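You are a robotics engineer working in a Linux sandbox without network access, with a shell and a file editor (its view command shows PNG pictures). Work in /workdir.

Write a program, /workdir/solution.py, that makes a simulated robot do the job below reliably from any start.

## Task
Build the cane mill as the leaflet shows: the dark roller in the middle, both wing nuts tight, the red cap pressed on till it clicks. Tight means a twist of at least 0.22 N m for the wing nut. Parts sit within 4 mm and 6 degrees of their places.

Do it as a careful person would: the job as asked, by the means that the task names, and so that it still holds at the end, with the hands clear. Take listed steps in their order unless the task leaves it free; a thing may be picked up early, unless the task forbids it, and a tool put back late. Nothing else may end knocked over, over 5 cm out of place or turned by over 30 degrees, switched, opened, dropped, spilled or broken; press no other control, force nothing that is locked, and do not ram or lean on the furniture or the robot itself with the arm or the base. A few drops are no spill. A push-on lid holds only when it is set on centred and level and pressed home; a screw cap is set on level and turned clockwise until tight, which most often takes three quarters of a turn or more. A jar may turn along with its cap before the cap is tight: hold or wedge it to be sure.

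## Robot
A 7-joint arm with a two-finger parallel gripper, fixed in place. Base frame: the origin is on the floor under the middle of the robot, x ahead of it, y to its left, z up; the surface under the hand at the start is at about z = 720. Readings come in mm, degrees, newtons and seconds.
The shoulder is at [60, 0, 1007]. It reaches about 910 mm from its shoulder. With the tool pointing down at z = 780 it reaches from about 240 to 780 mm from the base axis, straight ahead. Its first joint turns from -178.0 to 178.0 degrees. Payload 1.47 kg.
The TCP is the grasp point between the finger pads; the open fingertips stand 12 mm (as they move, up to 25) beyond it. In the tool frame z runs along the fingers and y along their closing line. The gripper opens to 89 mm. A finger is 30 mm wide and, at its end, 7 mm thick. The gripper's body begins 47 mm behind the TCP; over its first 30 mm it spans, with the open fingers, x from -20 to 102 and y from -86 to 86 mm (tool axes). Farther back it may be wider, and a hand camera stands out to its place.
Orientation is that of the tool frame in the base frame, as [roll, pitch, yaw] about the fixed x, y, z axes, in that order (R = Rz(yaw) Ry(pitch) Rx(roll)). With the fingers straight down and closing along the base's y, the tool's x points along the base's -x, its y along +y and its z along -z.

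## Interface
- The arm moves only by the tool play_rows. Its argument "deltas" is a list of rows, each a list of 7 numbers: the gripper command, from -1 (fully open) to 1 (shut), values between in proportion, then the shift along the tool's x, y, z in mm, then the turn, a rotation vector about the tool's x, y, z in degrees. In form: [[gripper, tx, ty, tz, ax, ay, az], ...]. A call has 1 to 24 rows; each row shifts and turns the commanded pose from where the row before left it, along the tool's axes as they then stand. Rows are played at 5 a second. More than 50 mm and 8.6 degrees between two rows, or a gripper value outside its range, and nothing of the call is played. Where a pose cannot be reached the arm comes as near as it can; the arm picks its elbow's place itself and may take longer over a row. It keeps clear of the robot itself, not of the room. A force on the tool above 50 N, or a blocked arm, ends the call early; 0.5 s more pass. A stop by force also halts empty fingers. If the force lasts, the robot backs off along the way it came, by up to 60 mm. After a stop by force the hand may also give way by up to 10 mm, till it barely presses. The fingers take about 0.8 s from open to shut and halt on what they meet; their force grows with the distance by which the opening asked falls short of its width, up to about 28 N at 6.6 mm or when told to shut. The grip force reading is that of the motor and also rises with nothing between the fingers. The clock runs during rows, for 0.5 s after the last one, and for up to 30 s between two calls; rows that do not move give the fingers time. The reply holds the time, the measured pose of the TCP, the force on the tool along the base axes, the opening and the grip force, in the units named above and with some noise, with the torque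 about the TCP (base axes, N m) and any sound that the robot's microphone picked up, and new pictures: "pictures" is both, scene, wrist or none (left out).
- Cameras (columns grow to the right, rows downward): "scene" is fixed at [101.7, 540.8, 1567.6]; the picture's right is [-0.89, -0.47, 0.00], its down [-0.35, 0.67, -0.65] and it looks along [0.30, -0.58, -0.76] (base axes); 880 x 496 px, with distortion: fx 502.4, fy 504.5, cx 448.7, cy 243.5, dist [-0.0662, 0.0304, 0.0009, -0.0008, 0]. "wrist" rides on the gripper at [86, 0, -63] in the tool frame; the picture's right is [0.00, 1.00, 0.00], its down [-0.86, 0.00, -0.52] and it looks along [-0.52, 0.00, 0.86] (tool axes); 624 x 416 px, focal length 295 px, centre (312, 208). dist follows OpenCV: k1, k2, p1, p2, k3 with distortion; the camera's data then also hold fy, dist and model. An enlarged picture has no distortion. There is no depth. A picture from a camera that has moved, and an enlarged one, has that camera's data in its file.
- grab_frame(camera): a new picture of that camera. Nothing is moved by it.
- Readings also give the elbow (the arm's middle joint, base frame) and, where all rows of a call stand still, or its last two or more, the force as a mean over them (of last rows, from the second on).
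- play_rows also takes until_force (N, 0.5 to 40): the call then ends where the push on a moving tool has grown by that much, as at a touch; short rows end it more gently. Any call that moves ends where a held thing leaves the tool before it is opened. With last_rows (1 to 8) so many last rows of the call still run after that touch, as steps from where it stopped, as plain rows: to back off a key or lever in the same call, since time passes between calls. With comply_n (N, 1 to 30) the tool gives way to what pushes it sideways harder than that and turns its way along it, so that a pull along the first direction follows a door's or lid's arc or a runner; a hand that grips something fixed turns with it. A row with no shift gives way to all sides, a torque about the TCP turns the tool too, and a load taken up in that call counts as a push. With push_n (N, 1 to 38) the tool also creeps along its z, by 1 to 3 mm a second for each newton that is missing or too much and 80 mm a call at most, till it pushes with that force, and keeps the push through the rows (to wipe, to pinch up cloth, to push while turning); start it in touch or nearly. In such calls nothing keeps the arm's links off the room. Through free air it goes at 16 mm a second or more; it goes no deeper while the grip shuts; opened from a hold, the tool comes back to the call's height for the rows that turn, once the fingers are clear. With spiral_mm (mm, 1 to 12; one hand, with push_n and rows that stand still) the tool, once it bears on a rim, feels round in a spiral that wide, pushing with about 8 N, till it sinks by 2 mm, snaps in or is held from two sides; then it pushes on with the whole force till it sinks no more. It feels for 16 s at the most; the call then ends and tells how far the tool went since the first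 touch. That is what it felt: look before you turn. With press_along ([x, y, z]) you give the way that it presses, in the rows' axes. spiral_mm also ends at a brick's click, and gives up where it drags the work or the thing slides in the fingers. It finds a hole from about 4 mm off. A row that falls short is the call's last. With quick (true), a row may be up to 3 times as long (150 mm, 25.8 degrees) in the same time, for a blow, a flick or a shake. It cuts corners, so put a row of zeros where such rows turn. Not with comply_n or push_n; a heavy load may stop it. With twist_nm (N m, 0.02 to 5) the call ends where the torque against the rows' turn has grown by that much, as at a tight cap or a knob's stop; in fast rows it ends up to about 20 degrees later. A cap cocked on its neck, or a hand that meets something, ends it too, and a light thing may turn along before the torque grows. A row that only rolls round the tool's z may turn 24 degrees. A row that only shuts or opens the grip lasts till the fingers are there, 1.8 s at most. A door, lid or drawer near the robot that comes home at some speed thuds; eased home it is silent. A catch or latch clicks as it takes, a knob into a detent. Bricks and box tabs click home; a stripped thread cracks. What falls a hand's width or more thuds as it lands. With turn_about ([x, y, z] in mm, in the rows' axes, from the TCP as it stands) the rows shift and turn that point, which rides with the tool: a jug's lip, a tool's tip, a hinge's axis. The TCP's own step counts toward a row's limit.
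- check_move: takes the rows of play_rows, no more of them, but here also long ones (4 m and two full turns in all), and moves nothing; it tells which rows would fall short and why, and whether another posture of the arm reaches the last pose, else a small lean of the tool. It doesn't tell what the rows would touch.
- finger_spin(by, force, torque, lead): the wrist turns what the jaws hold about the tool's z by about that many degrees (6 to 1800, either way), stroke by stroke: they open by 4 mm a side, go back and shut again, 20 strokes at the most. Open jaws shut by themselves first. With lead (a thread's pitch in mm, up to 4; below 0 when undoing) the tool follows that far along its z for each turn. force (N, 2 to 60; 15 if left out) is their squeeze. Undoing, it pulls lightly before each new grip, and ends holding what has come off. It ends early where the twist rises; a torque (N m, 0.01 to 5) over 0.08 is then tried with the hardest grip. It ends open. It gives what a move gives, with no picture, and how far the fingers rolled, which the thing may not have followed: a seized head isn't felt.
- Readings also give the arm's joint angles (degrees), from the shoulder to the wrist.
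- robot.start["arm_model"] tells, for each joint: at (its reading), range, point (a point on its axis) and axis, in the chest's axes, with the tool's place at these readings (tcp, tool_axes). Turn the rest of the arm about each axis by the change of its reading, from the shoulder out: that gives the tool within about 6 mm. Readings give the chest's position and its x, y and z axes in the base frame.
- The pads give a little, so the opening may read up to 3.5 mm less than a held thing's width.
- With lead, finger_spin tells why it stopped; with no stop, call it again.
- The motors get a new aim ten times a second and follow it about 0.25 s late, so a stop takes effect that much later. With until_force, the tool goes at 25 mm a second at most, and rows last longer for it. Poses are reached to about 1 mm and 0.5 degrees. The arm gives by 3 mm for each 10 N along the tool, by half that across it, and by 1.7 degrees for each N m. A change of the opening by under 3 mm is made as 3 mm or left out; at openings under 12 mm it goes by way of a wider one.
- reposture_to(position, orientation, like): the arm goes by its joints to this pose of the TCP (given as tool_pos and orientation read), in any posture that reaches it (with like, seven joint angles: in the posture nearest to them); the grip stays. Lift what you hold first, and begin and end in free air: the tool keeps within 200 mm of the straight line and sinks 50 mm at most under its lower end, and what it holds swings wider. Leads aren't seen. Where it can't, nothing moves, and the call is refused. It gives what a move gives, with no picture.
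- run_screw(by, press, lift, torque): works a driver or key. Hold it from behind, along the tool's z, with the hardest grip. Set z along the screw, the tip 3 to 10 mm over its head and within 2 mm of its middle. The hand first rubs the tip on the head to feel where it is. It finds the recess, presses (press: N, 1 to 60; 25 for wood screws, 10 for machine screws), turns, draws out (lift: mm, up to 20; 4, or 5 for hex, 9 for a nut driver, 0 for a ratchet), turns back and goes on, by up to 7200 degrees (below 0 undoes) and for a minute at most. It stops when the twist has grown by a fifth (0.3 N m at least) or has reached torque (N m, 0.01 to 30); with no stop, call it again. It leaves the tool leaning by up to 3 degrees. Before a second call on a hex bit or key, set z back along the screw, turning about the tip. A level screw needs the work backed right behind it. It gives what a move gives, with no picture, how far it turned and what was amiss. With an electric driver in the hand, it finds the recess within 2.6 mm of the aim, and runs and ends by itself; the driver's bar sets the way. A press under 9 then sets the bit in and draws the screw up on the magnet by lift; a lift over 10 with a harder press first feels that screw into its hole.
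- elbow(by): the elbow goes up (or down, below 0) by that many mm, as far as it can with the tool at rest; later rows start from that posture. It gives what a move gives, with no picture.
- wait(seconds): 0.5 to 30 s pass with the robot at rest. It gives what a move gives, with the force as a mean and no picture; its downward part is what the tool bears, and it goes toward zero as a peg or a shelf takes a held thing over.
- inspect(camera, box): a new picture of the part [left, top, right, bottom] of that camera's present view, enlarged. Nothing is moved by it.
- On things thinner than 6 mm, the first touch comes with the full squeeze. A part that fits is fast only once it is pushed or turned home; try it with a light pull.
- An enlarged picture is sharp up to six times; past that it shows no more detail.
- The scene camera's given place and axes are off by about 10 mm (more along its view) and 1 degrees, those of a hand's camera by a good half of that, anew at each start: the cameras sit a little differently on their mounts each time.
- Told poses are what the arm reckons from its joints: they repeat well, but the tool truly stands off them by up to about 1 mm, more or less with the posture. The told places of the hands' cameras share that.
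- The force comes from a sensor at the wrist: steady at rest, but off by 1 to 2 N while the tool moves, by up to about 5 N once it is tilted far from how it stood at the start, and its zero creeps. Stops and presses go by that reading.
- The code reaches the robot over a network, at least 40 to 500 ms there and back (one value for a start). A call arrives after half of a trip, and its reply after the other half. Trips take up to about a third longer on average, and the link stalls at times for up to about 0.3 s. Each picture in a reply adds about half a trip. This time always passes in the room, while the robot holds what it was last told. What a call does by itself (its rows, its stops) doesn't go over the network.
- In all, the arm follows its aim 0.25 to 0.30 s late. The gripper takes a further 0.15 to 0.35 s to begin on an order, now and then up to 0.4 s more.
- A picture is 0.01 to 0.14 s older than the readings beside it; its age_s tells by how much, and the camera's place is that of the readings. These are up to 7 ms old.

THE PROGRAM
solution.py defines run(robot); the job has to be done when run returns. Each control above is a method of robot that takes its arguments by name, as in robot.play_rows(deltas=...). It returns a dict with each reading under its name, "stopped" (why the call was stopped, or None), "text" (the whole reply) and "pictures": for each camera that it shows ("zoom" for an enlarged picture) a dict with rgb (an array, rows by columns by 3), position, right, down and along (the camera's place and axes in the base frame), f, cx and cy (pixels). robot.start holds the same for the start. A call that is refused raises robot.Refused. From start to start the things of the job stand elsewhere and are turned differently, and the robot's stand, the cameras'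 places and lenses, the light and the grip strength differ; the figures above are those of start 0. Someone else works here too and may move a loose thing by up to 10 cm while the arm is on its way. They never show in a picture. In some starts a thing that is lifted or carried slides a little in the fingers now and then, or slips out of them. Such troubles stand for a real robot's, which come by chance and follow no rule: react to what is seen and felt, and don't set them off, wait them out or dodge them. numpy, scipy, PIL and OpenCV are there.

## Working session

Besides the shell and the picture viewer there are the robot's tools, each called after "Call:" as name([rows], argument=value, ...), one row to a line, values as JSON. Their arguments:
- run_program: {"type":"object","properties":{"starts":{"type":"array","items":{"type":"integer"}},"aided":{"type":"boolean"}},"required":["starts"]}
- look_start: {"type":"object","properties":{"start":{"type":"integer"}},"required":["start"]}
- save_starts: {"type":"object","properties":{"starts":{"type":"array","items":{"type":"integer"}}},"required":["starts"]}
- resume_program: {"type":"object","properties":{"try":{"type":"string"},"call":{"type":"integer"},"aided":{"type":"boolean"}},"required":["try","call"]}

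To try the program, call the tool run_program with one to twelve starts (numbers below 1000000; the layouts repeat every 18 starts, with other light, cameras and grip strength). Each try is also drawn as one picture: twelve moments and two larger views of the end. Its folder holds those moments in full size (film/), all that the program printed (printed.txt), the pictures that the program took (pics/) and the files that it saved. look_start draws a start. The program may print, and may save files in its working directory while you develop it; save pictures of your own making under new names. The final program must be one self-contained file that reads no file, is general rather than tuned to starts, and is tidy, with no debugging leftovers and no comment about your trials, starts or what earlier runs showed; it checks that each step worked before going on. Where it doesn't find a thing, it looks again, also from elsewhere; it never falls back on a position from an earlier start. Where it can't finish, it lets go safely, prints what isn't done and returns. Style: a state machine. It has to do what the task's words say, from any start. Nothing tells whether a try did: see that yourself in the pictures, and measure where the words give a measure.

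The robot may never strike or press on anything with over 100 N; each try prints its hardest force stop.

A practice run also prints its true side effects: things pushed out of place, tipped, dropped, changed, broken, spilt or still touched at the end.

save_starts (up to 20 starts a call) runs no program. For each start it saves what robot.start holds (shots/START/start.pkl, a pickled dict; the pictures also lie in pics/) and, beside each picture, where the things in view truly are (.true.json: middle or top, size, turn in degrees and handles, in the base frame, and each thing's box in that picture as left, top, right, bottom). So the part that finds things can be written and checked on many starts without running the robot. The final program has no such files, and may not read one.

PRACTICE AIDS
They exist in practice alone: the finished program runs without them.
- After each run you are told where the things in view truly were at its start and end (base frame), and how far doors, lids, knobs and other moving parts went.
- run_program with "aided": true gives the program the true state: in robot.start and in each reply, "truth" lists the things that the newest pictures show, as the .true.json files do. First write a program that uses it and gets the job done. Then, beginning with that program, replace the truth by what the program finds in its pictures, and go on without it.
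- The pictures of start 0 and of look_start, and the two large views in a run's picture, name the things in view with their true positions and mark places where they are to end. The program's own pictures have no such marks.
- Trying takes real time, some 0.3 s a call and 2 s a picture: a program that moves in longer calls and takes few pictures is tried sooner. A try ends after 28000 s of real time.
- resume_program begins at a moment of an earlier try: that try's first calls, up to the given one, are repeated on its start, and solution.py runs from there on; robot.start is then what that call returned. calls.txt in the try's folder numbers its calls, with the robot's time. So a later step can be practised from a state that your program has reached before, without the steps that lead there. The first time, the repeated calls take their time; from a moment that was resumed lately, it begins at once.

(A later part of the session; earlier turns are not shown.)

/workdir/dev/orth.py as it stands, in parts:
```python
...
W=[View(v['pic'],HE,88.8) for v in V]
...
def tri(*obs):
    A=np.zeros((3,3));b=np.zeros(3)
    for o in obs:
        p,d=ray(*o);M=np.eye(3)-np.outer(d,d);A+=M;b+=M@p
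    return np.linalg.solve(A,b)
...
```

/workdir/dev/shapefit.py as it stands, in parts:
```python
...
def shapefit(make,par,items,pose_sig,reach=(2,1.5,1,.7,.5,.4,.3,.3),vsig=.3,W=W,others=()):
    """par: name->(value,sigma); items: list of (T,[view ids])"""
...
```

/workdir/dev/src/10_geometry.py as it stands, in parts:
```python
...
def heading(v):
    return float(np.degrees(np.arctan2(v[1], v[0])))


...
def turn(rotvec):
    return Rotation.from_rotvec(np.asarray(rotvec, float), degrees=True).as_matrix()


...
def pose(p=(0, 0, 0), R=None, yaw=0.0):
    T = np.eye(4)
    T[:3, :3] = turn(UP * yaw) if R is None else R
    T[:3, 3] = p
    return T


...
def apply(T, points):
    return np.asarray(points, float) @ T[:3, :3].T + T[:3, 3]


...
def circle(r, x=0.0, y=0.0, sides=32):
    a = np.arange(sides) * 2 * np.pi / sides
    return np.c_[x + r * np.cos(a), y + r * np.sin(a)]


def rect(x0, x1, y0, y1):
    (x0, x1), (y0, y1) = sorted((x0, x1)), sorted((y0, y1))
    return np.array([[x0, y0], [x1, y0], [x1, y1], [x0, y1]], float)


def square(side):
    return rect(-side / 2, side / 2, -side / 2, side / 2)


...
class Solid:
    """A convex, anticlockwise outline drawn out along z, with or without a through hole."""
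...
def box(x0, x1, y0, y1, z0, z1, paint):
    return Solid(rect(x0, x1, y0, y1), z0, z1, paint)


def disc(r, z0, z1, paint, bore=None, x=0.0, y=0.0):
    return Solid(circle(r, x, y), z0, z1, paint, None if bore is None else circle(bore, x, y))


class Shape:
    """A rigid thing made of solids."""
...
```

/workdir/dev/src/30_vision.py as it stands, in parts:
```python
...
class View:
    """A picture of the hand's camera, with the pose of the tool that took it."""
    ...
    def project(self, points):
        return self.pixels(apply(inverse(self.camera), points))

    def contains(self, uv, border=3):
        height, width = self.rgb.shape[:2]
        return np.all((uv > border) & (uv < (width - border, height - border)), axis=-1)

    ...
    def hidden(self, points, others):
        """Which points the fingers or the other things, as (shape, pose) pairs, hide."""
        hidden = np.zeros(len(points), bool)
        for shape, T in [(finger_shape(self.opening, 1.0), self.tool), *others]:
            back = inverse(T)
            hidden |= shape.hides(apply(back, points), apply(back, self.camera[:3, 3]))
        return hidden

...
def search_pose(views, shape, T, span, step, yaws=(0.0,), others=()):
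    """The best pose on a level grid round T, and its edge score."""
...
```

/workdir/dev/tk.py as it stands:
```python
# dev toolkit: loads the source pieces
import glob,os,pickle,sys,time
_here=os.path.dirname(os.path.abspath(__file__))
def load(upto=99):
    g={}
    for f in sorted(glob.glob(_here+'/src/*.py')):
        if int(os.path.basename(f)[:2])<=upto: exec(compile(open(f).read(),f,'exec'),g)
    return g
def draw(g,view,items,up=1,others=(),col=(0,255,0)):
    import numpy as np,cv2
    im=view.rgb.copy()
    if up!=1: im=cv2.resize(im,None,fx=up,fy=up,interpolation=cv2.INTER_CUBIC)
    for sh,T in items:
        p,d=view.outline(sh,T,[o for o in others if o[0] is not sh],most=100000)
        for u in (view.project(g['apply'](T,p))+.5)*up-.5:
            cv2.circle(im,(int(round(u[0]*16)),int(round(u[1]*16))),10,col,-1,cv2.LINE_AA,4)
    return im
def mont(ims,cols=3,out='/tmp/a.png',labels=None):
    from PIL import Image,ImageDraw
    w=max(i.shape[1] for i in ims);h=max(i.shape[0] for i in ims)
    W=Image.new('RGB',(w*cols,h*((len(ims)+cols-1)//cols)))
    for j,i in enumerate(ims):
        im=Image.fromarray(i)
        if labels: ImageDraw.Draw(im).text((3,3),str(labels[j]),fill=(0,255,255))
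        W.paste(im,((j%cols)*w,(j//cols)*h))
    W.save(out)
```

View /tmp/a.png

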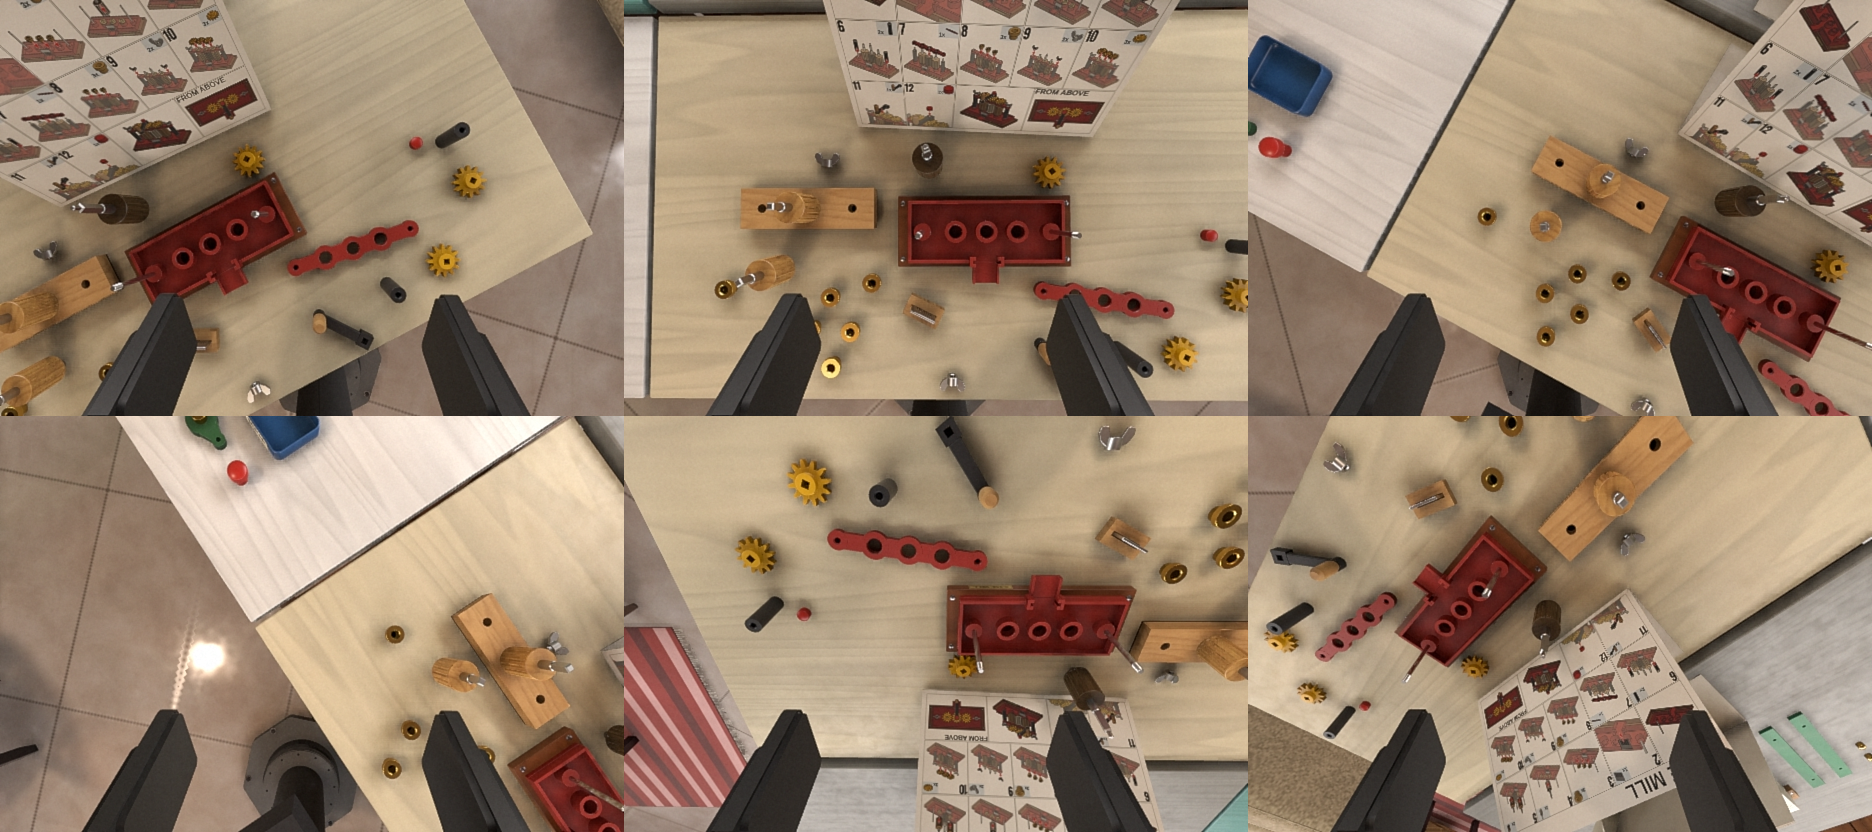

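```bash
cd /workdir/dev; cat > /tmp/l1.py <<'E'
exec(open('/workdir/dev/shapefit.py').read())
V=pickle.load(open('survey/0.pkl','rb'))
s=pickle.load(open('../shots/0/start.pkl','rb'))
V1=pickle.load(open('views1.pkl','rb'))
W[:]=[View(v['pic'],HE,88.8) for v in V+[dict(pic=s['pictures']['wrist']),V1[23],V1[24]]]
a=tri((10,857-624,125),(15,1678-1248,133),(27,1627-1248,589-416)); b=tri((10,1093-624,137),(5,271,111),(25,922-624,690-416)); print(a,b)
def leaf(w,L,tilt): return Shape([Solid(rect(-w,w,0,L),-1,0,'p',frame=pose(R=turn((0,90-tilt,0))@np.array([[0,0,-1.],[-1,0,0],[0,1,0]])))],6)
T=pose((a+b)/2,yaw=heading(a-b)-90)
print(T)
ims=[]
for tilt in (55,60,65,70):
    print(tilt,[round(search_pose([W[i] for i in (5,10,15,26,27)],leaf(205,L,tilt),T,4,4)[1],2) for L in (270,280,290,300,310,320,330)])
ims=shapefit(leaf,dict(w=(205,5),L=(300,20),tilt=(62,6)),[(T,[5,10,15,26,27,25])],[4,4,2,0,0,1],reach=(16,12,8,6,4,3,2,2,1.5))
def rack(a,b,h,p,r): return Shape([Solid(rect(-b,b,k*p-p/2 if k>-1 else -a,k*p+p/2 if k<1 else a),0,h,'w',circle(r,0,k*p)) for k in(-1,0,1)],3)
ims+=shapefit(rack,dict(a=(113,5),b=(36,2),h=(28,2),p=(76,3),r=(8,1)),[(pose((620,225,720)),[10,11,13,16,18,19,22,24,27])],[3,3,0,0,0,1],reach=(6,4,3,2,1.5,1,1))[:3]
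tk.mont(ims,3)
E
python /tmp/l1.py
```

```text
[769.9 142.2 732. ] [ 742.7 -274.9  734.4]
[[  1.    0.1   0.  756.3]
 [ -0.1   1.    0.  -66.3]
 [  0.    0.    1.  733.2]
 [  0.    0.    0.    1. ]]
55 [0.68, 0.66, 0.66, 0.69, 0.67, 0.67, 0.68]
60 [0.7, 0.65, 0.66, 0.7, 0.69, 0.69, 0.7]
65 [0.66, 0.59, 0.6, 0.65, 0.6, 0.61, 0.62]
70 [0.6, 0.57, 0.56, 0.62, 0.58, 0.58, 0.59]
w=206.14(0.2), L=298.90(0.6), tilt=60.00(0.3)
 pose [756.9 -61.9 730.1] -3.09 [-0.   0.   0.6]
 support [0.6800000071525574, 0.8299999833106995, 0.9200000166893005, 0.7699999809265137, 0.8500000238418579, 0.7200000286102295]
a=114.97(0.1), b=35.04(0.1), h=27.92(0.3), p=77.99(0.1), r=6.99(0.1)
 pose [622.4 224.1 720. ] -0.11 [-0.  -0.  -0.1]
 support [0.8600000143051147, 0.8799999952316284, 0.8799999952316284, 0.8500000238418579, 0.8500000238418579, 0.7099999785423279, 0.9200000166893005, 0.8399999737739563, 0.75]
```

View /tmp/a.png

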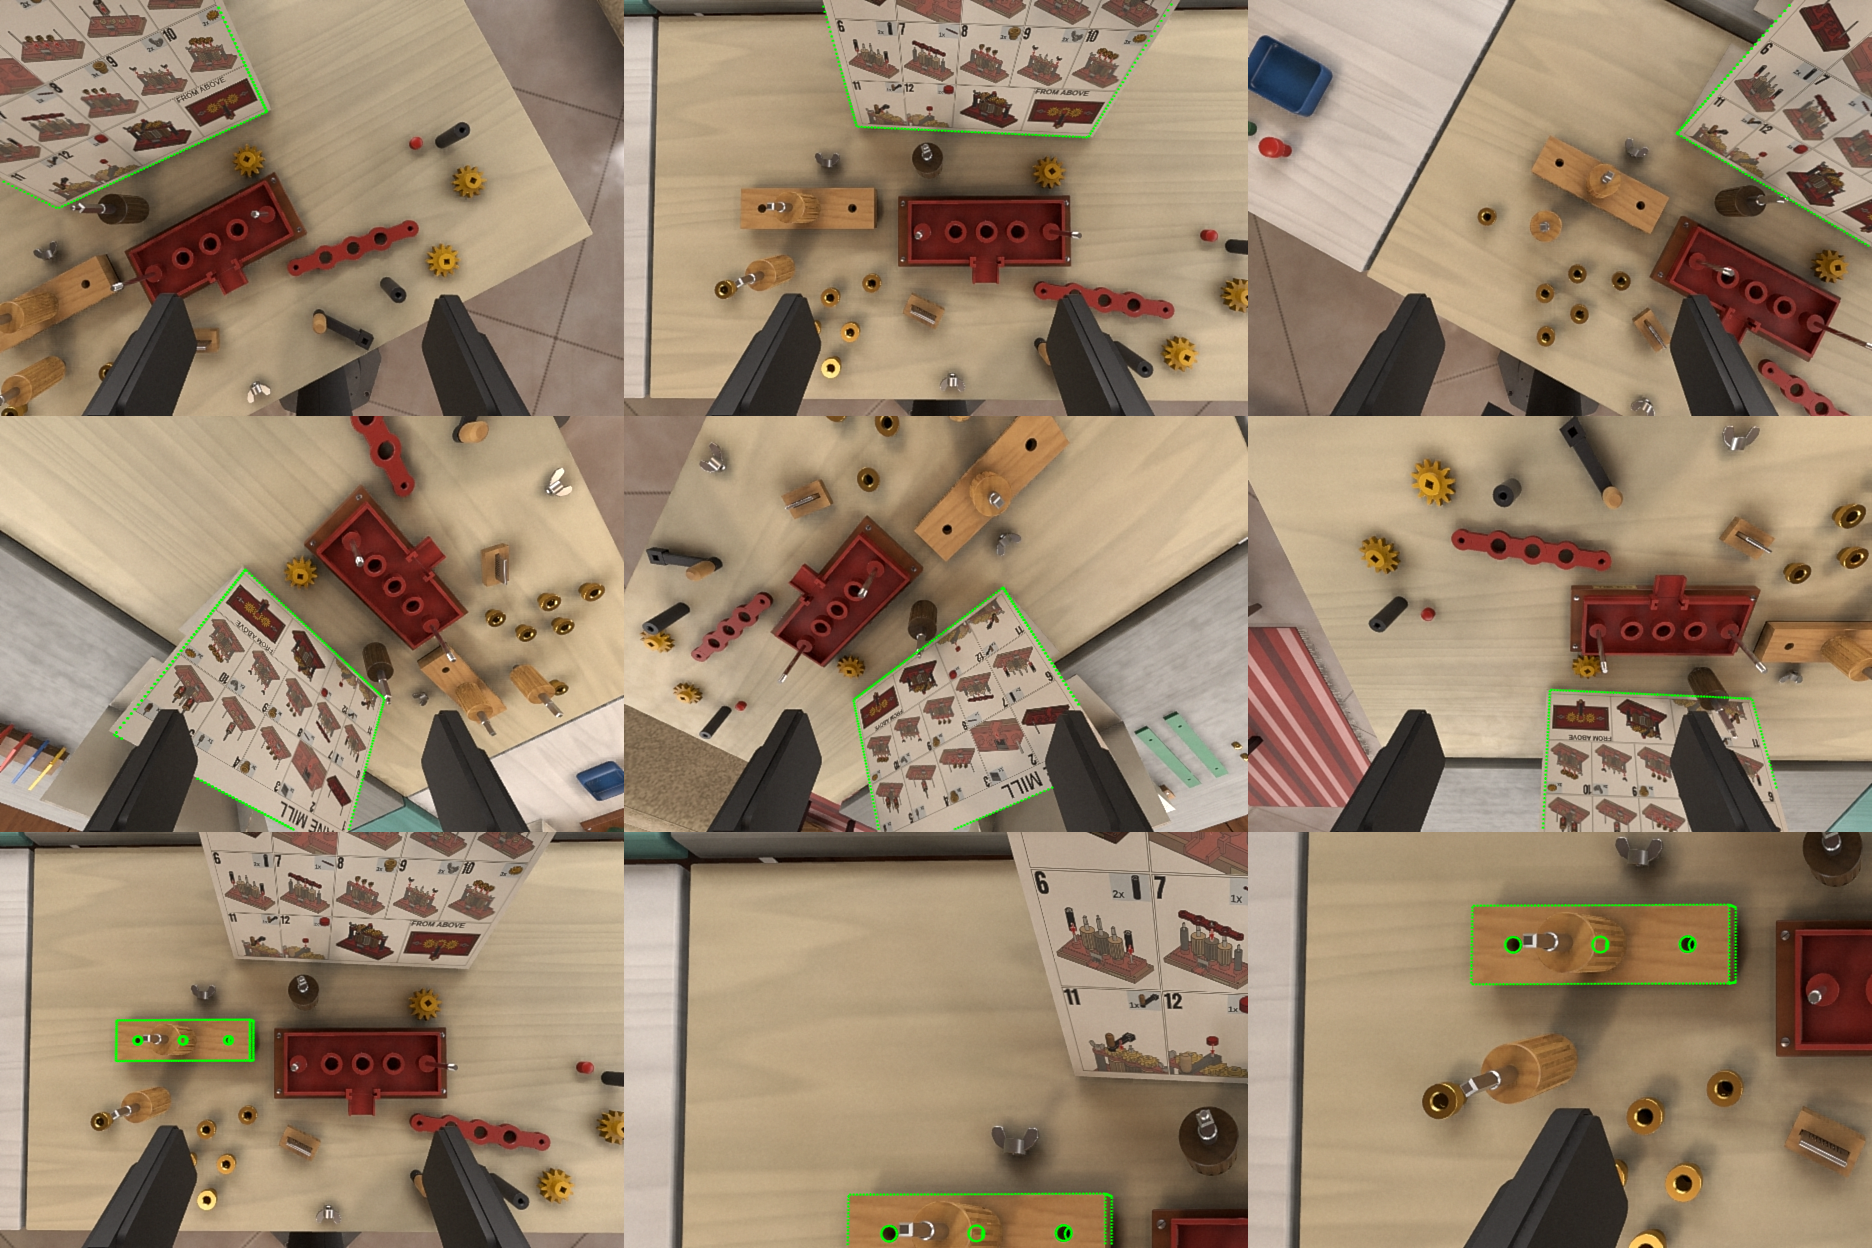

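```bash
cd /workdir/dev; cat > src/20_shapes.py <<'E'
# --------------------------------------------------------------------------------------
# The kit, the hand and what else stands on the table
# --------------------------------------------------------------------------------------

TABLE = 720.0
SOCKET_PITCH, STUD_Y, SLOT_X, RACK_PITCH = 51.0, 106.0, -49.5, 78.0
SIDES = (1, -1)


def base_shape():
    """x points away from the spout, y along the row of sockets."""
    solids = [box(-62, 62, -150, 150, 0, 12, "plate"), box(-52, 52, -130, 130, 12, 25, "red"),
              box(47, 52, -130, 130, 25, 40, "red"), box(-87, -52, -22, 22, 22, 25, "red")]
    solids += [disc(18, 25, 44, "red", bore=11, y=k * SOCKET_PITCH) for k in (-1, 0, 1)]
    for s in SIDES:
        solids += [box(-52, 47, s * 125, s * 130, 25, 40, "red"),
                   box(-52, -47, s * 28, s * 125, 25, 40, "red"),
                   box(-87, -57.9, s * 18, s * 22, 25, 34, "red"),
                   box(SLOT_X - 8.4, SLOT_X + 8.4, s * 22.8, s * 28, 25, 46, "red"),
                   box(SLOT_X - 8.4, SLOT_X - 2.6, s * 18, s * 22.8, 25, 46, "red"),
                   box(SLOT_X + 2.6, SLOT_X + 8.4, s * 18, s * 22.8, 25, 46, "red"),
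                   disc(14, 25, 44, "red", y=s * STUD_Y), disc(4, 44, 142, "steel", y=s * STUD_Y)]
    return Shape(solids)


def roller_shape(paint, square_top, pin_top=None):
    solids = [disc(24, 22, 82, paint), disc(7, 0, 22, "steel"), disc(7, 82, 107, "steel"),
              Solid(square(9.6), 107, square_top, "steel")]
    return Shape(solids + ([disc(3.4, square_top, pin_top, "steel")] if pin_top else []), 1.5)


def beam_shape():
    return Shape([disc(21, 0, 12, "red", bore=11, x=k * SOCKET_PITCH) for k in (-1, 0, 1)]
                 + [disc(15, 0, 12, "red", bore=4.5, x=s * STUD_Y) for s in SIDES]
                 + [box(s * a, s * b, -13.7, 13.7, 0, 12, "red")
                    for s in SIDES for a, b in ((15, 36), (66, 100))])


def gear_shape():
    tooth = [(18.9, -3.5), (25, -2.7), (28.7, -1.2), (28.7, 1.2), (25, 2.7), (18.9, 3.5)]
    return Shape([Solid(circle(19.9), 0, 11.6, "yellow", square(10.2)),
                  Solid(circle(13.4), 11.6, 22, "yellow", square(10.2))]
                 + [Solid(tooth, 0, 11.6, "yellow", frame=pose(yaw=30 * k)) for k in range(12)], 1.5)


def nut_shape():
    wing = [(7, 2.6), (16.6, 7.8), (21.6, 17), (21, 22), (18.7, 24.3), (12.4, 24.2), (7, 12.4)]
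    return Shape([disc(9.3, 0, 12.8, "steel", bore=4.2)]
                 + [Solid(wing, -2.5, 2.5, "steel", frame=pose(yaw=a) @ pose(R=turn(X * 90)))
                    for a in (0, 180)], 1.0)


BASE, BEAM, GEAR, NUT = base_shape(), beam_shape(), gear_shape(), nut_shape()
KING, PALE = roller_shape("dark", 145, 156), roller_shape("wood", 132)
BUSH = Shape([disc(15.9, 14.4, 23, "brass", bore=7.9), disc(10.2, 0, 14.4, "brass", bore=7.3)], 1.2)
PILLAR = Shape([disc(12.4, 0, 75, "black", bore=5.0)], 1.5)
CAP = Shape([disc(10.3, 0, 12.5, "red")], 1.0)
STRAINER = Shape([box(-22.5, 22.5, -1.8, 1.8, 0, 38, "steel")], 1.0)
CRANK = Shape([Solid(square(24), 0, 16, "black", square(10.2)), box(12, 82, -8.6, 8.6, 7, 15, "black"),
               disc(11, 0, 16, "black", x=88), disc(10.8, 16, 60, "wood", x=88)], 1.5)
HOLDER = Shape([box(-32, 32, -18, 18, 0, 16.3, "wood")])
RACK = Shape([Solid(rect(-35, 35, y - 39 + 2 * (y < 0), y + 39 - 2 * (y > 0)), 0, 28, "wood",
                    circle(7.2, 0, y)) for y in (-RACK_PITCH, 0, RACK_PITCH)], 3.0)
LEAFLET = Shape([Solid(rect(0, 302, -208, 208), -3, 0, "paper", frame=pose((0, 0, 8), turn(Y * -60)))], 6.0)

NOMINAL_HAND_EYE = pose((86.0, 0.0, -63.7), turn((0, -31.14, 0)) @ turn((0, 0, 90)))


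def fingertip(opening):
    """How far the fingertips stand beyond the TCP."""
    return float(np.sqrt(55.0 ** 2 - (opening / 2 - 9.0) ** 2) - 29.9)


def finger_shape(opening, grown=0.0):
    """Both fingers, in the tool's frame."""
    tip, inner = fingertip(opening), opening / 2
    return Shape([solid for s in SIDES for solid in (
        box(-15 - grown, 15 + grown, s * (inner - grown), s * (inner + 7 + grown),
            tip - 40, tip + grown, "black"),
        box(-9 - grown, 9 + grown, s * (inner + 4), s * (inner + 14 + grown),
            tip - 45, tip - 6, "black"),
        box(-15 - grown, 15 + grown, s * (inner + 2), s * (inner + 36), tip - 70, tip - 38, "black"))])


E
cat > /tmp/c0.py <<'E'
import sys; sys.path.insert(0,'/workdir/dev')
import tk,pickle,json; G=tk.load(30); globals().update(G)
SH={'pale roller':PALE,'brass bush':BUSH,'black pillar':PILLAR,'dark king roller':KING,'red head beam':BEAM,'yellow gear':GEAR,'mill crank':CRANK,'juice strainer':STRAINER,'wing nut':NUT}
def truth(s):
    out={}
    for c in('scene','wrist'):
        for t in json.load(open(f'/workdir/shots/{s}/pics/000_{c}.true.json'))['things']: out[(t['name'],tuple(t['centre']))]=t
    return list(out.values())
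NUTS={0:[(316,-24),(706,198)],1:[(327,-93),(480,207)],2:[(339,22)],5:[(394,157)],7:[(652,113),(309,160)],10:[(589,-54)],12:[(667,49),(374,110)],15:[(319,376)]}
def render(v,sh,T):
    m={}
    lab=np.zeros(v.rgb.shape[:2],np.uint8); P=[]
    for so in sorted(sh.solids,key=lambda so:apply(T,so.corners)[:,2].max()):
        if so.paint not in P:P.append(so.paint)
        cv2.fillConvexPoly(lab,cv2.convexHull(np.round(v.project(apply(T,so.corners))).astype(np.int32)),P.index(so.paint)+1)
        if so.hole is not None: cv2.fillConvexPoly(lab,np.round(v.project(apply(T@so.frame,np.c_[so.hole,np.full(len(so.hole),so.z1)]))).astype(np.int32),0)
    return {p:cv2.erode((lab==i+1).astype(np.uint8),np.ones((3,3)))>0 for i,p in enumerate(P)},lab>0
if __name__=='__main__':
  D={}
  rng=np.random.default_rng(0)
  for s in range(18):
    W=[View(v['pic'],NOMINAL_HAND_EYE,88.8) for i,v in enumerate(pickle.load(open(f'survey/{s}.pkl','rb'))) if i%5 in(3,4)]
    tr=truth(s); items=[]
    for t in tr:
        if t['name'] in SH and t['name']!='wing nut' and t.get('tilt',0)<5:
            sh=SH[t['name']]; T=pose(t['centre'],yaw=t['yaw'])@pose(-sh.middle); items.append((t['name'],sh,T,[0]))
    for c in NUTS.get(s,[]): items.append(('nut',NUT,pose((*c,729.3),turn((90,0,0)))@pose(-NUT.middle),range(0,360,15)))
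    tabs=[]
    for v in W:
        for name,sh,T,yaws in items:
            uv=v.project(apply(T,sh.corners))
            if not v.contains(uv,20).all() or v.hidden(apply(T,sh.corners[::7]+[0,0,0]),[]).any(): continue
            T2,sc=search_pose([v],sh,T,16,2,yaws)
            if sc<.45: continue
            ms,al=render(v,sh,T2)
            ring=cv2.dilate(al.astype(np.uint8),np.ones((61,61)))>cv2.dilate(al.astype(np.uint8),np.ones((5,5)))
            near=cv2.dilate(al.astype(np.uint8),np.ones((17,17)))>cv2.dilate(al.astype(np.uint8),np.ones((5,5)))
            tab=np.median(v.tones[ring],0); tab[0]=np.percentile(v.tones[ring][:,0],70); tabs.append(tab)
            for p,m in [*ms.items(),('near',near)]:
                if m.sum()>5: D.setdefault(p if p!='steel' else 'steel_'+name[:4],[]).append((s,rng.choice(v.tones[m],60),tab))
    print(s,len(tabs),np.round(np.median(tabs,0),2),np.round(np.std(tabs,0),2))
  pickle.dump(D,open('/tmp/D.pkl','wb'))
E
time python /tmp/c0.py
```

```text
0 24 [4.96 0.2  0.27] [0.11 0.02 0.01]
1 17 [4.89 0.18 0.26] [0.11 0.02 0.02]
2 26 [5.11 0.14 0.23] [0.17 0.03 0.02]
3 22 [4.88 0.14 0.23] [0.14 0.02 0.02]
4 23 [4.95 0.13 0.23] [0.17 0.03 0.02]
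5 24 [4.89 0.15 0.25] [0.15 0.02 0.02]
6 17 [4.93 0.17 0.22] [0.08 0.02 0.02]
7 32 [4.88 0.16 0.27] [0.16 0.03 0.02]
8 20 [4.96 0.12 0.23] [0.18 0.03 0.02]
9 16 [5.04 0.14 0.23] [0.13 0.03 0.02]
10 25 [5.1  0.19 0.25] [0.17 0.03 0.02]
11 17 [4.89 0.16 0.26] [0.14 0.02 0.02]
12 29 [4.96 0.16 0.26] [0.19 0.04 0.02]
13 19 [5.07 0.19 0.27] [0.1  0.03 0.02]
14 24 [4.96 0.13 0.22] [0.12 0.02 0.02]
15 15 [4.85 0.14 0.24] [0.14 0.02 0.02]
16 21 [5.03 0.12 0.22] [0.08 0.02 0.02]
17 21 [4.85 0.17 0.24] [0.11 0.03 0.02]
real	0m25.241s
user	0m24.585s
sys	0m0.639s
```

```bash
cd /workdir/dev; cat > /tmp/c1.py <<'E'
import pickle,numpy as np,cv2,sys
sys.path.insert(0,'/workdir/dev'); import tk
np.set_printoptions(precision=2,suppress=True,linewidth=150)
D=pickle.load(open('/tmp/D.pkl','rb'))
T={s:np.median([t for L in D.values() for a,_,t in L if a==s],0) for s in range(18)}
ims=[];lab=[]
for p,L in D.items():
    X=np.vstack([x-np.r_[t[0],T[s][1:]] for s,x,t in L])
    print(f'{p:12s}',len(L),np.percentile(X,5,axis=0),np.median(X,0),np.percentile(X,95,axis=0))
    im=np.zeros((260,520,3),np.uint8)
    for k,(a,b,ra,rb) in enumerate(((1,2,(-.4,2.2),(-.6,2.0)),(0,1,(-2,.6),(-.4,2.2)))):
        H=np.histogram2d(X[:,b],X[:,a],130,[rb,ra])[0]; H=np.log1p(H);H=cv2.resize((H/H.max()*255).astype(np.uint8),(260,260),interpolation=0)[::-1]
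        im[:,260*k:260*k+260]=H[...,None]
        for v in np.arange(-2,2.5,.5):
            x=int((v-ra[0])*100);y=259-int((v-rb[0])*100)
            if 0<=x<260: im[:,260*k+x,2]=200 if v else 255; im[:,260*k+x,0]|=0 if v else 255
            if 0<=y<260: im[y,260*k:260*k+260,2]=200; im[y,260*k:260*k+260,0]|=0 if v else 255
    ims.append(im);lab.append(p)
tk.mont(ims,3,labels=lab)
E
python /tmp/c1.py
```

```text
black        65 [-1.23 -0.12 -0.24] [-0.92 -0.07 -0.15] [-0.55  0.   -0.04]
near         392 [-1.2  -0.05 -0.06] [-0.16  0.01 -0.  ] [0.02 0.26 0.2 ]
yellow       93 [-1.02  0.21  0.55] [-0.52  0.29  1.11] [-0.29  0.37  1.46]
steel_dark   21 [-1.04 -0.13 -0.22] [-0.42  0.   -0.11] [0.33 0.18 0.01]
dark         21 [-1.12  0.07  0.01] [-0.84  0.17  0.11] [-0.51  0.25  0.23]
steel_nut    18 [-0.67 -0.08 -0.2 ] [-0.35  0.02 -0.11] [ 0.19  0.16 -0.  ]
wood         31 [-0.65  0.14  0.09] [-0.31  0.27  0.26] [-0.08  0.34  0.38]
brass        157 [-0.98  0.15  0.23] [-0.72  0.33  0.6 ] [-0.21  0.41  0.72]
steel_juic   16 [-0.99 -0.06 -0.19] [-0.47  0.13  0.  ] [0.2  0.25 0.15]
steel_pale   15 [-0.68 -0.11 -0.21] [-0.43  0.04 -0.02] [0.17 0.27 0.22]
red          7 [-0.98  0.7  -0.18] [-0.7   1.16 -0.09] [-0.45  1.33 -0.01]
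```

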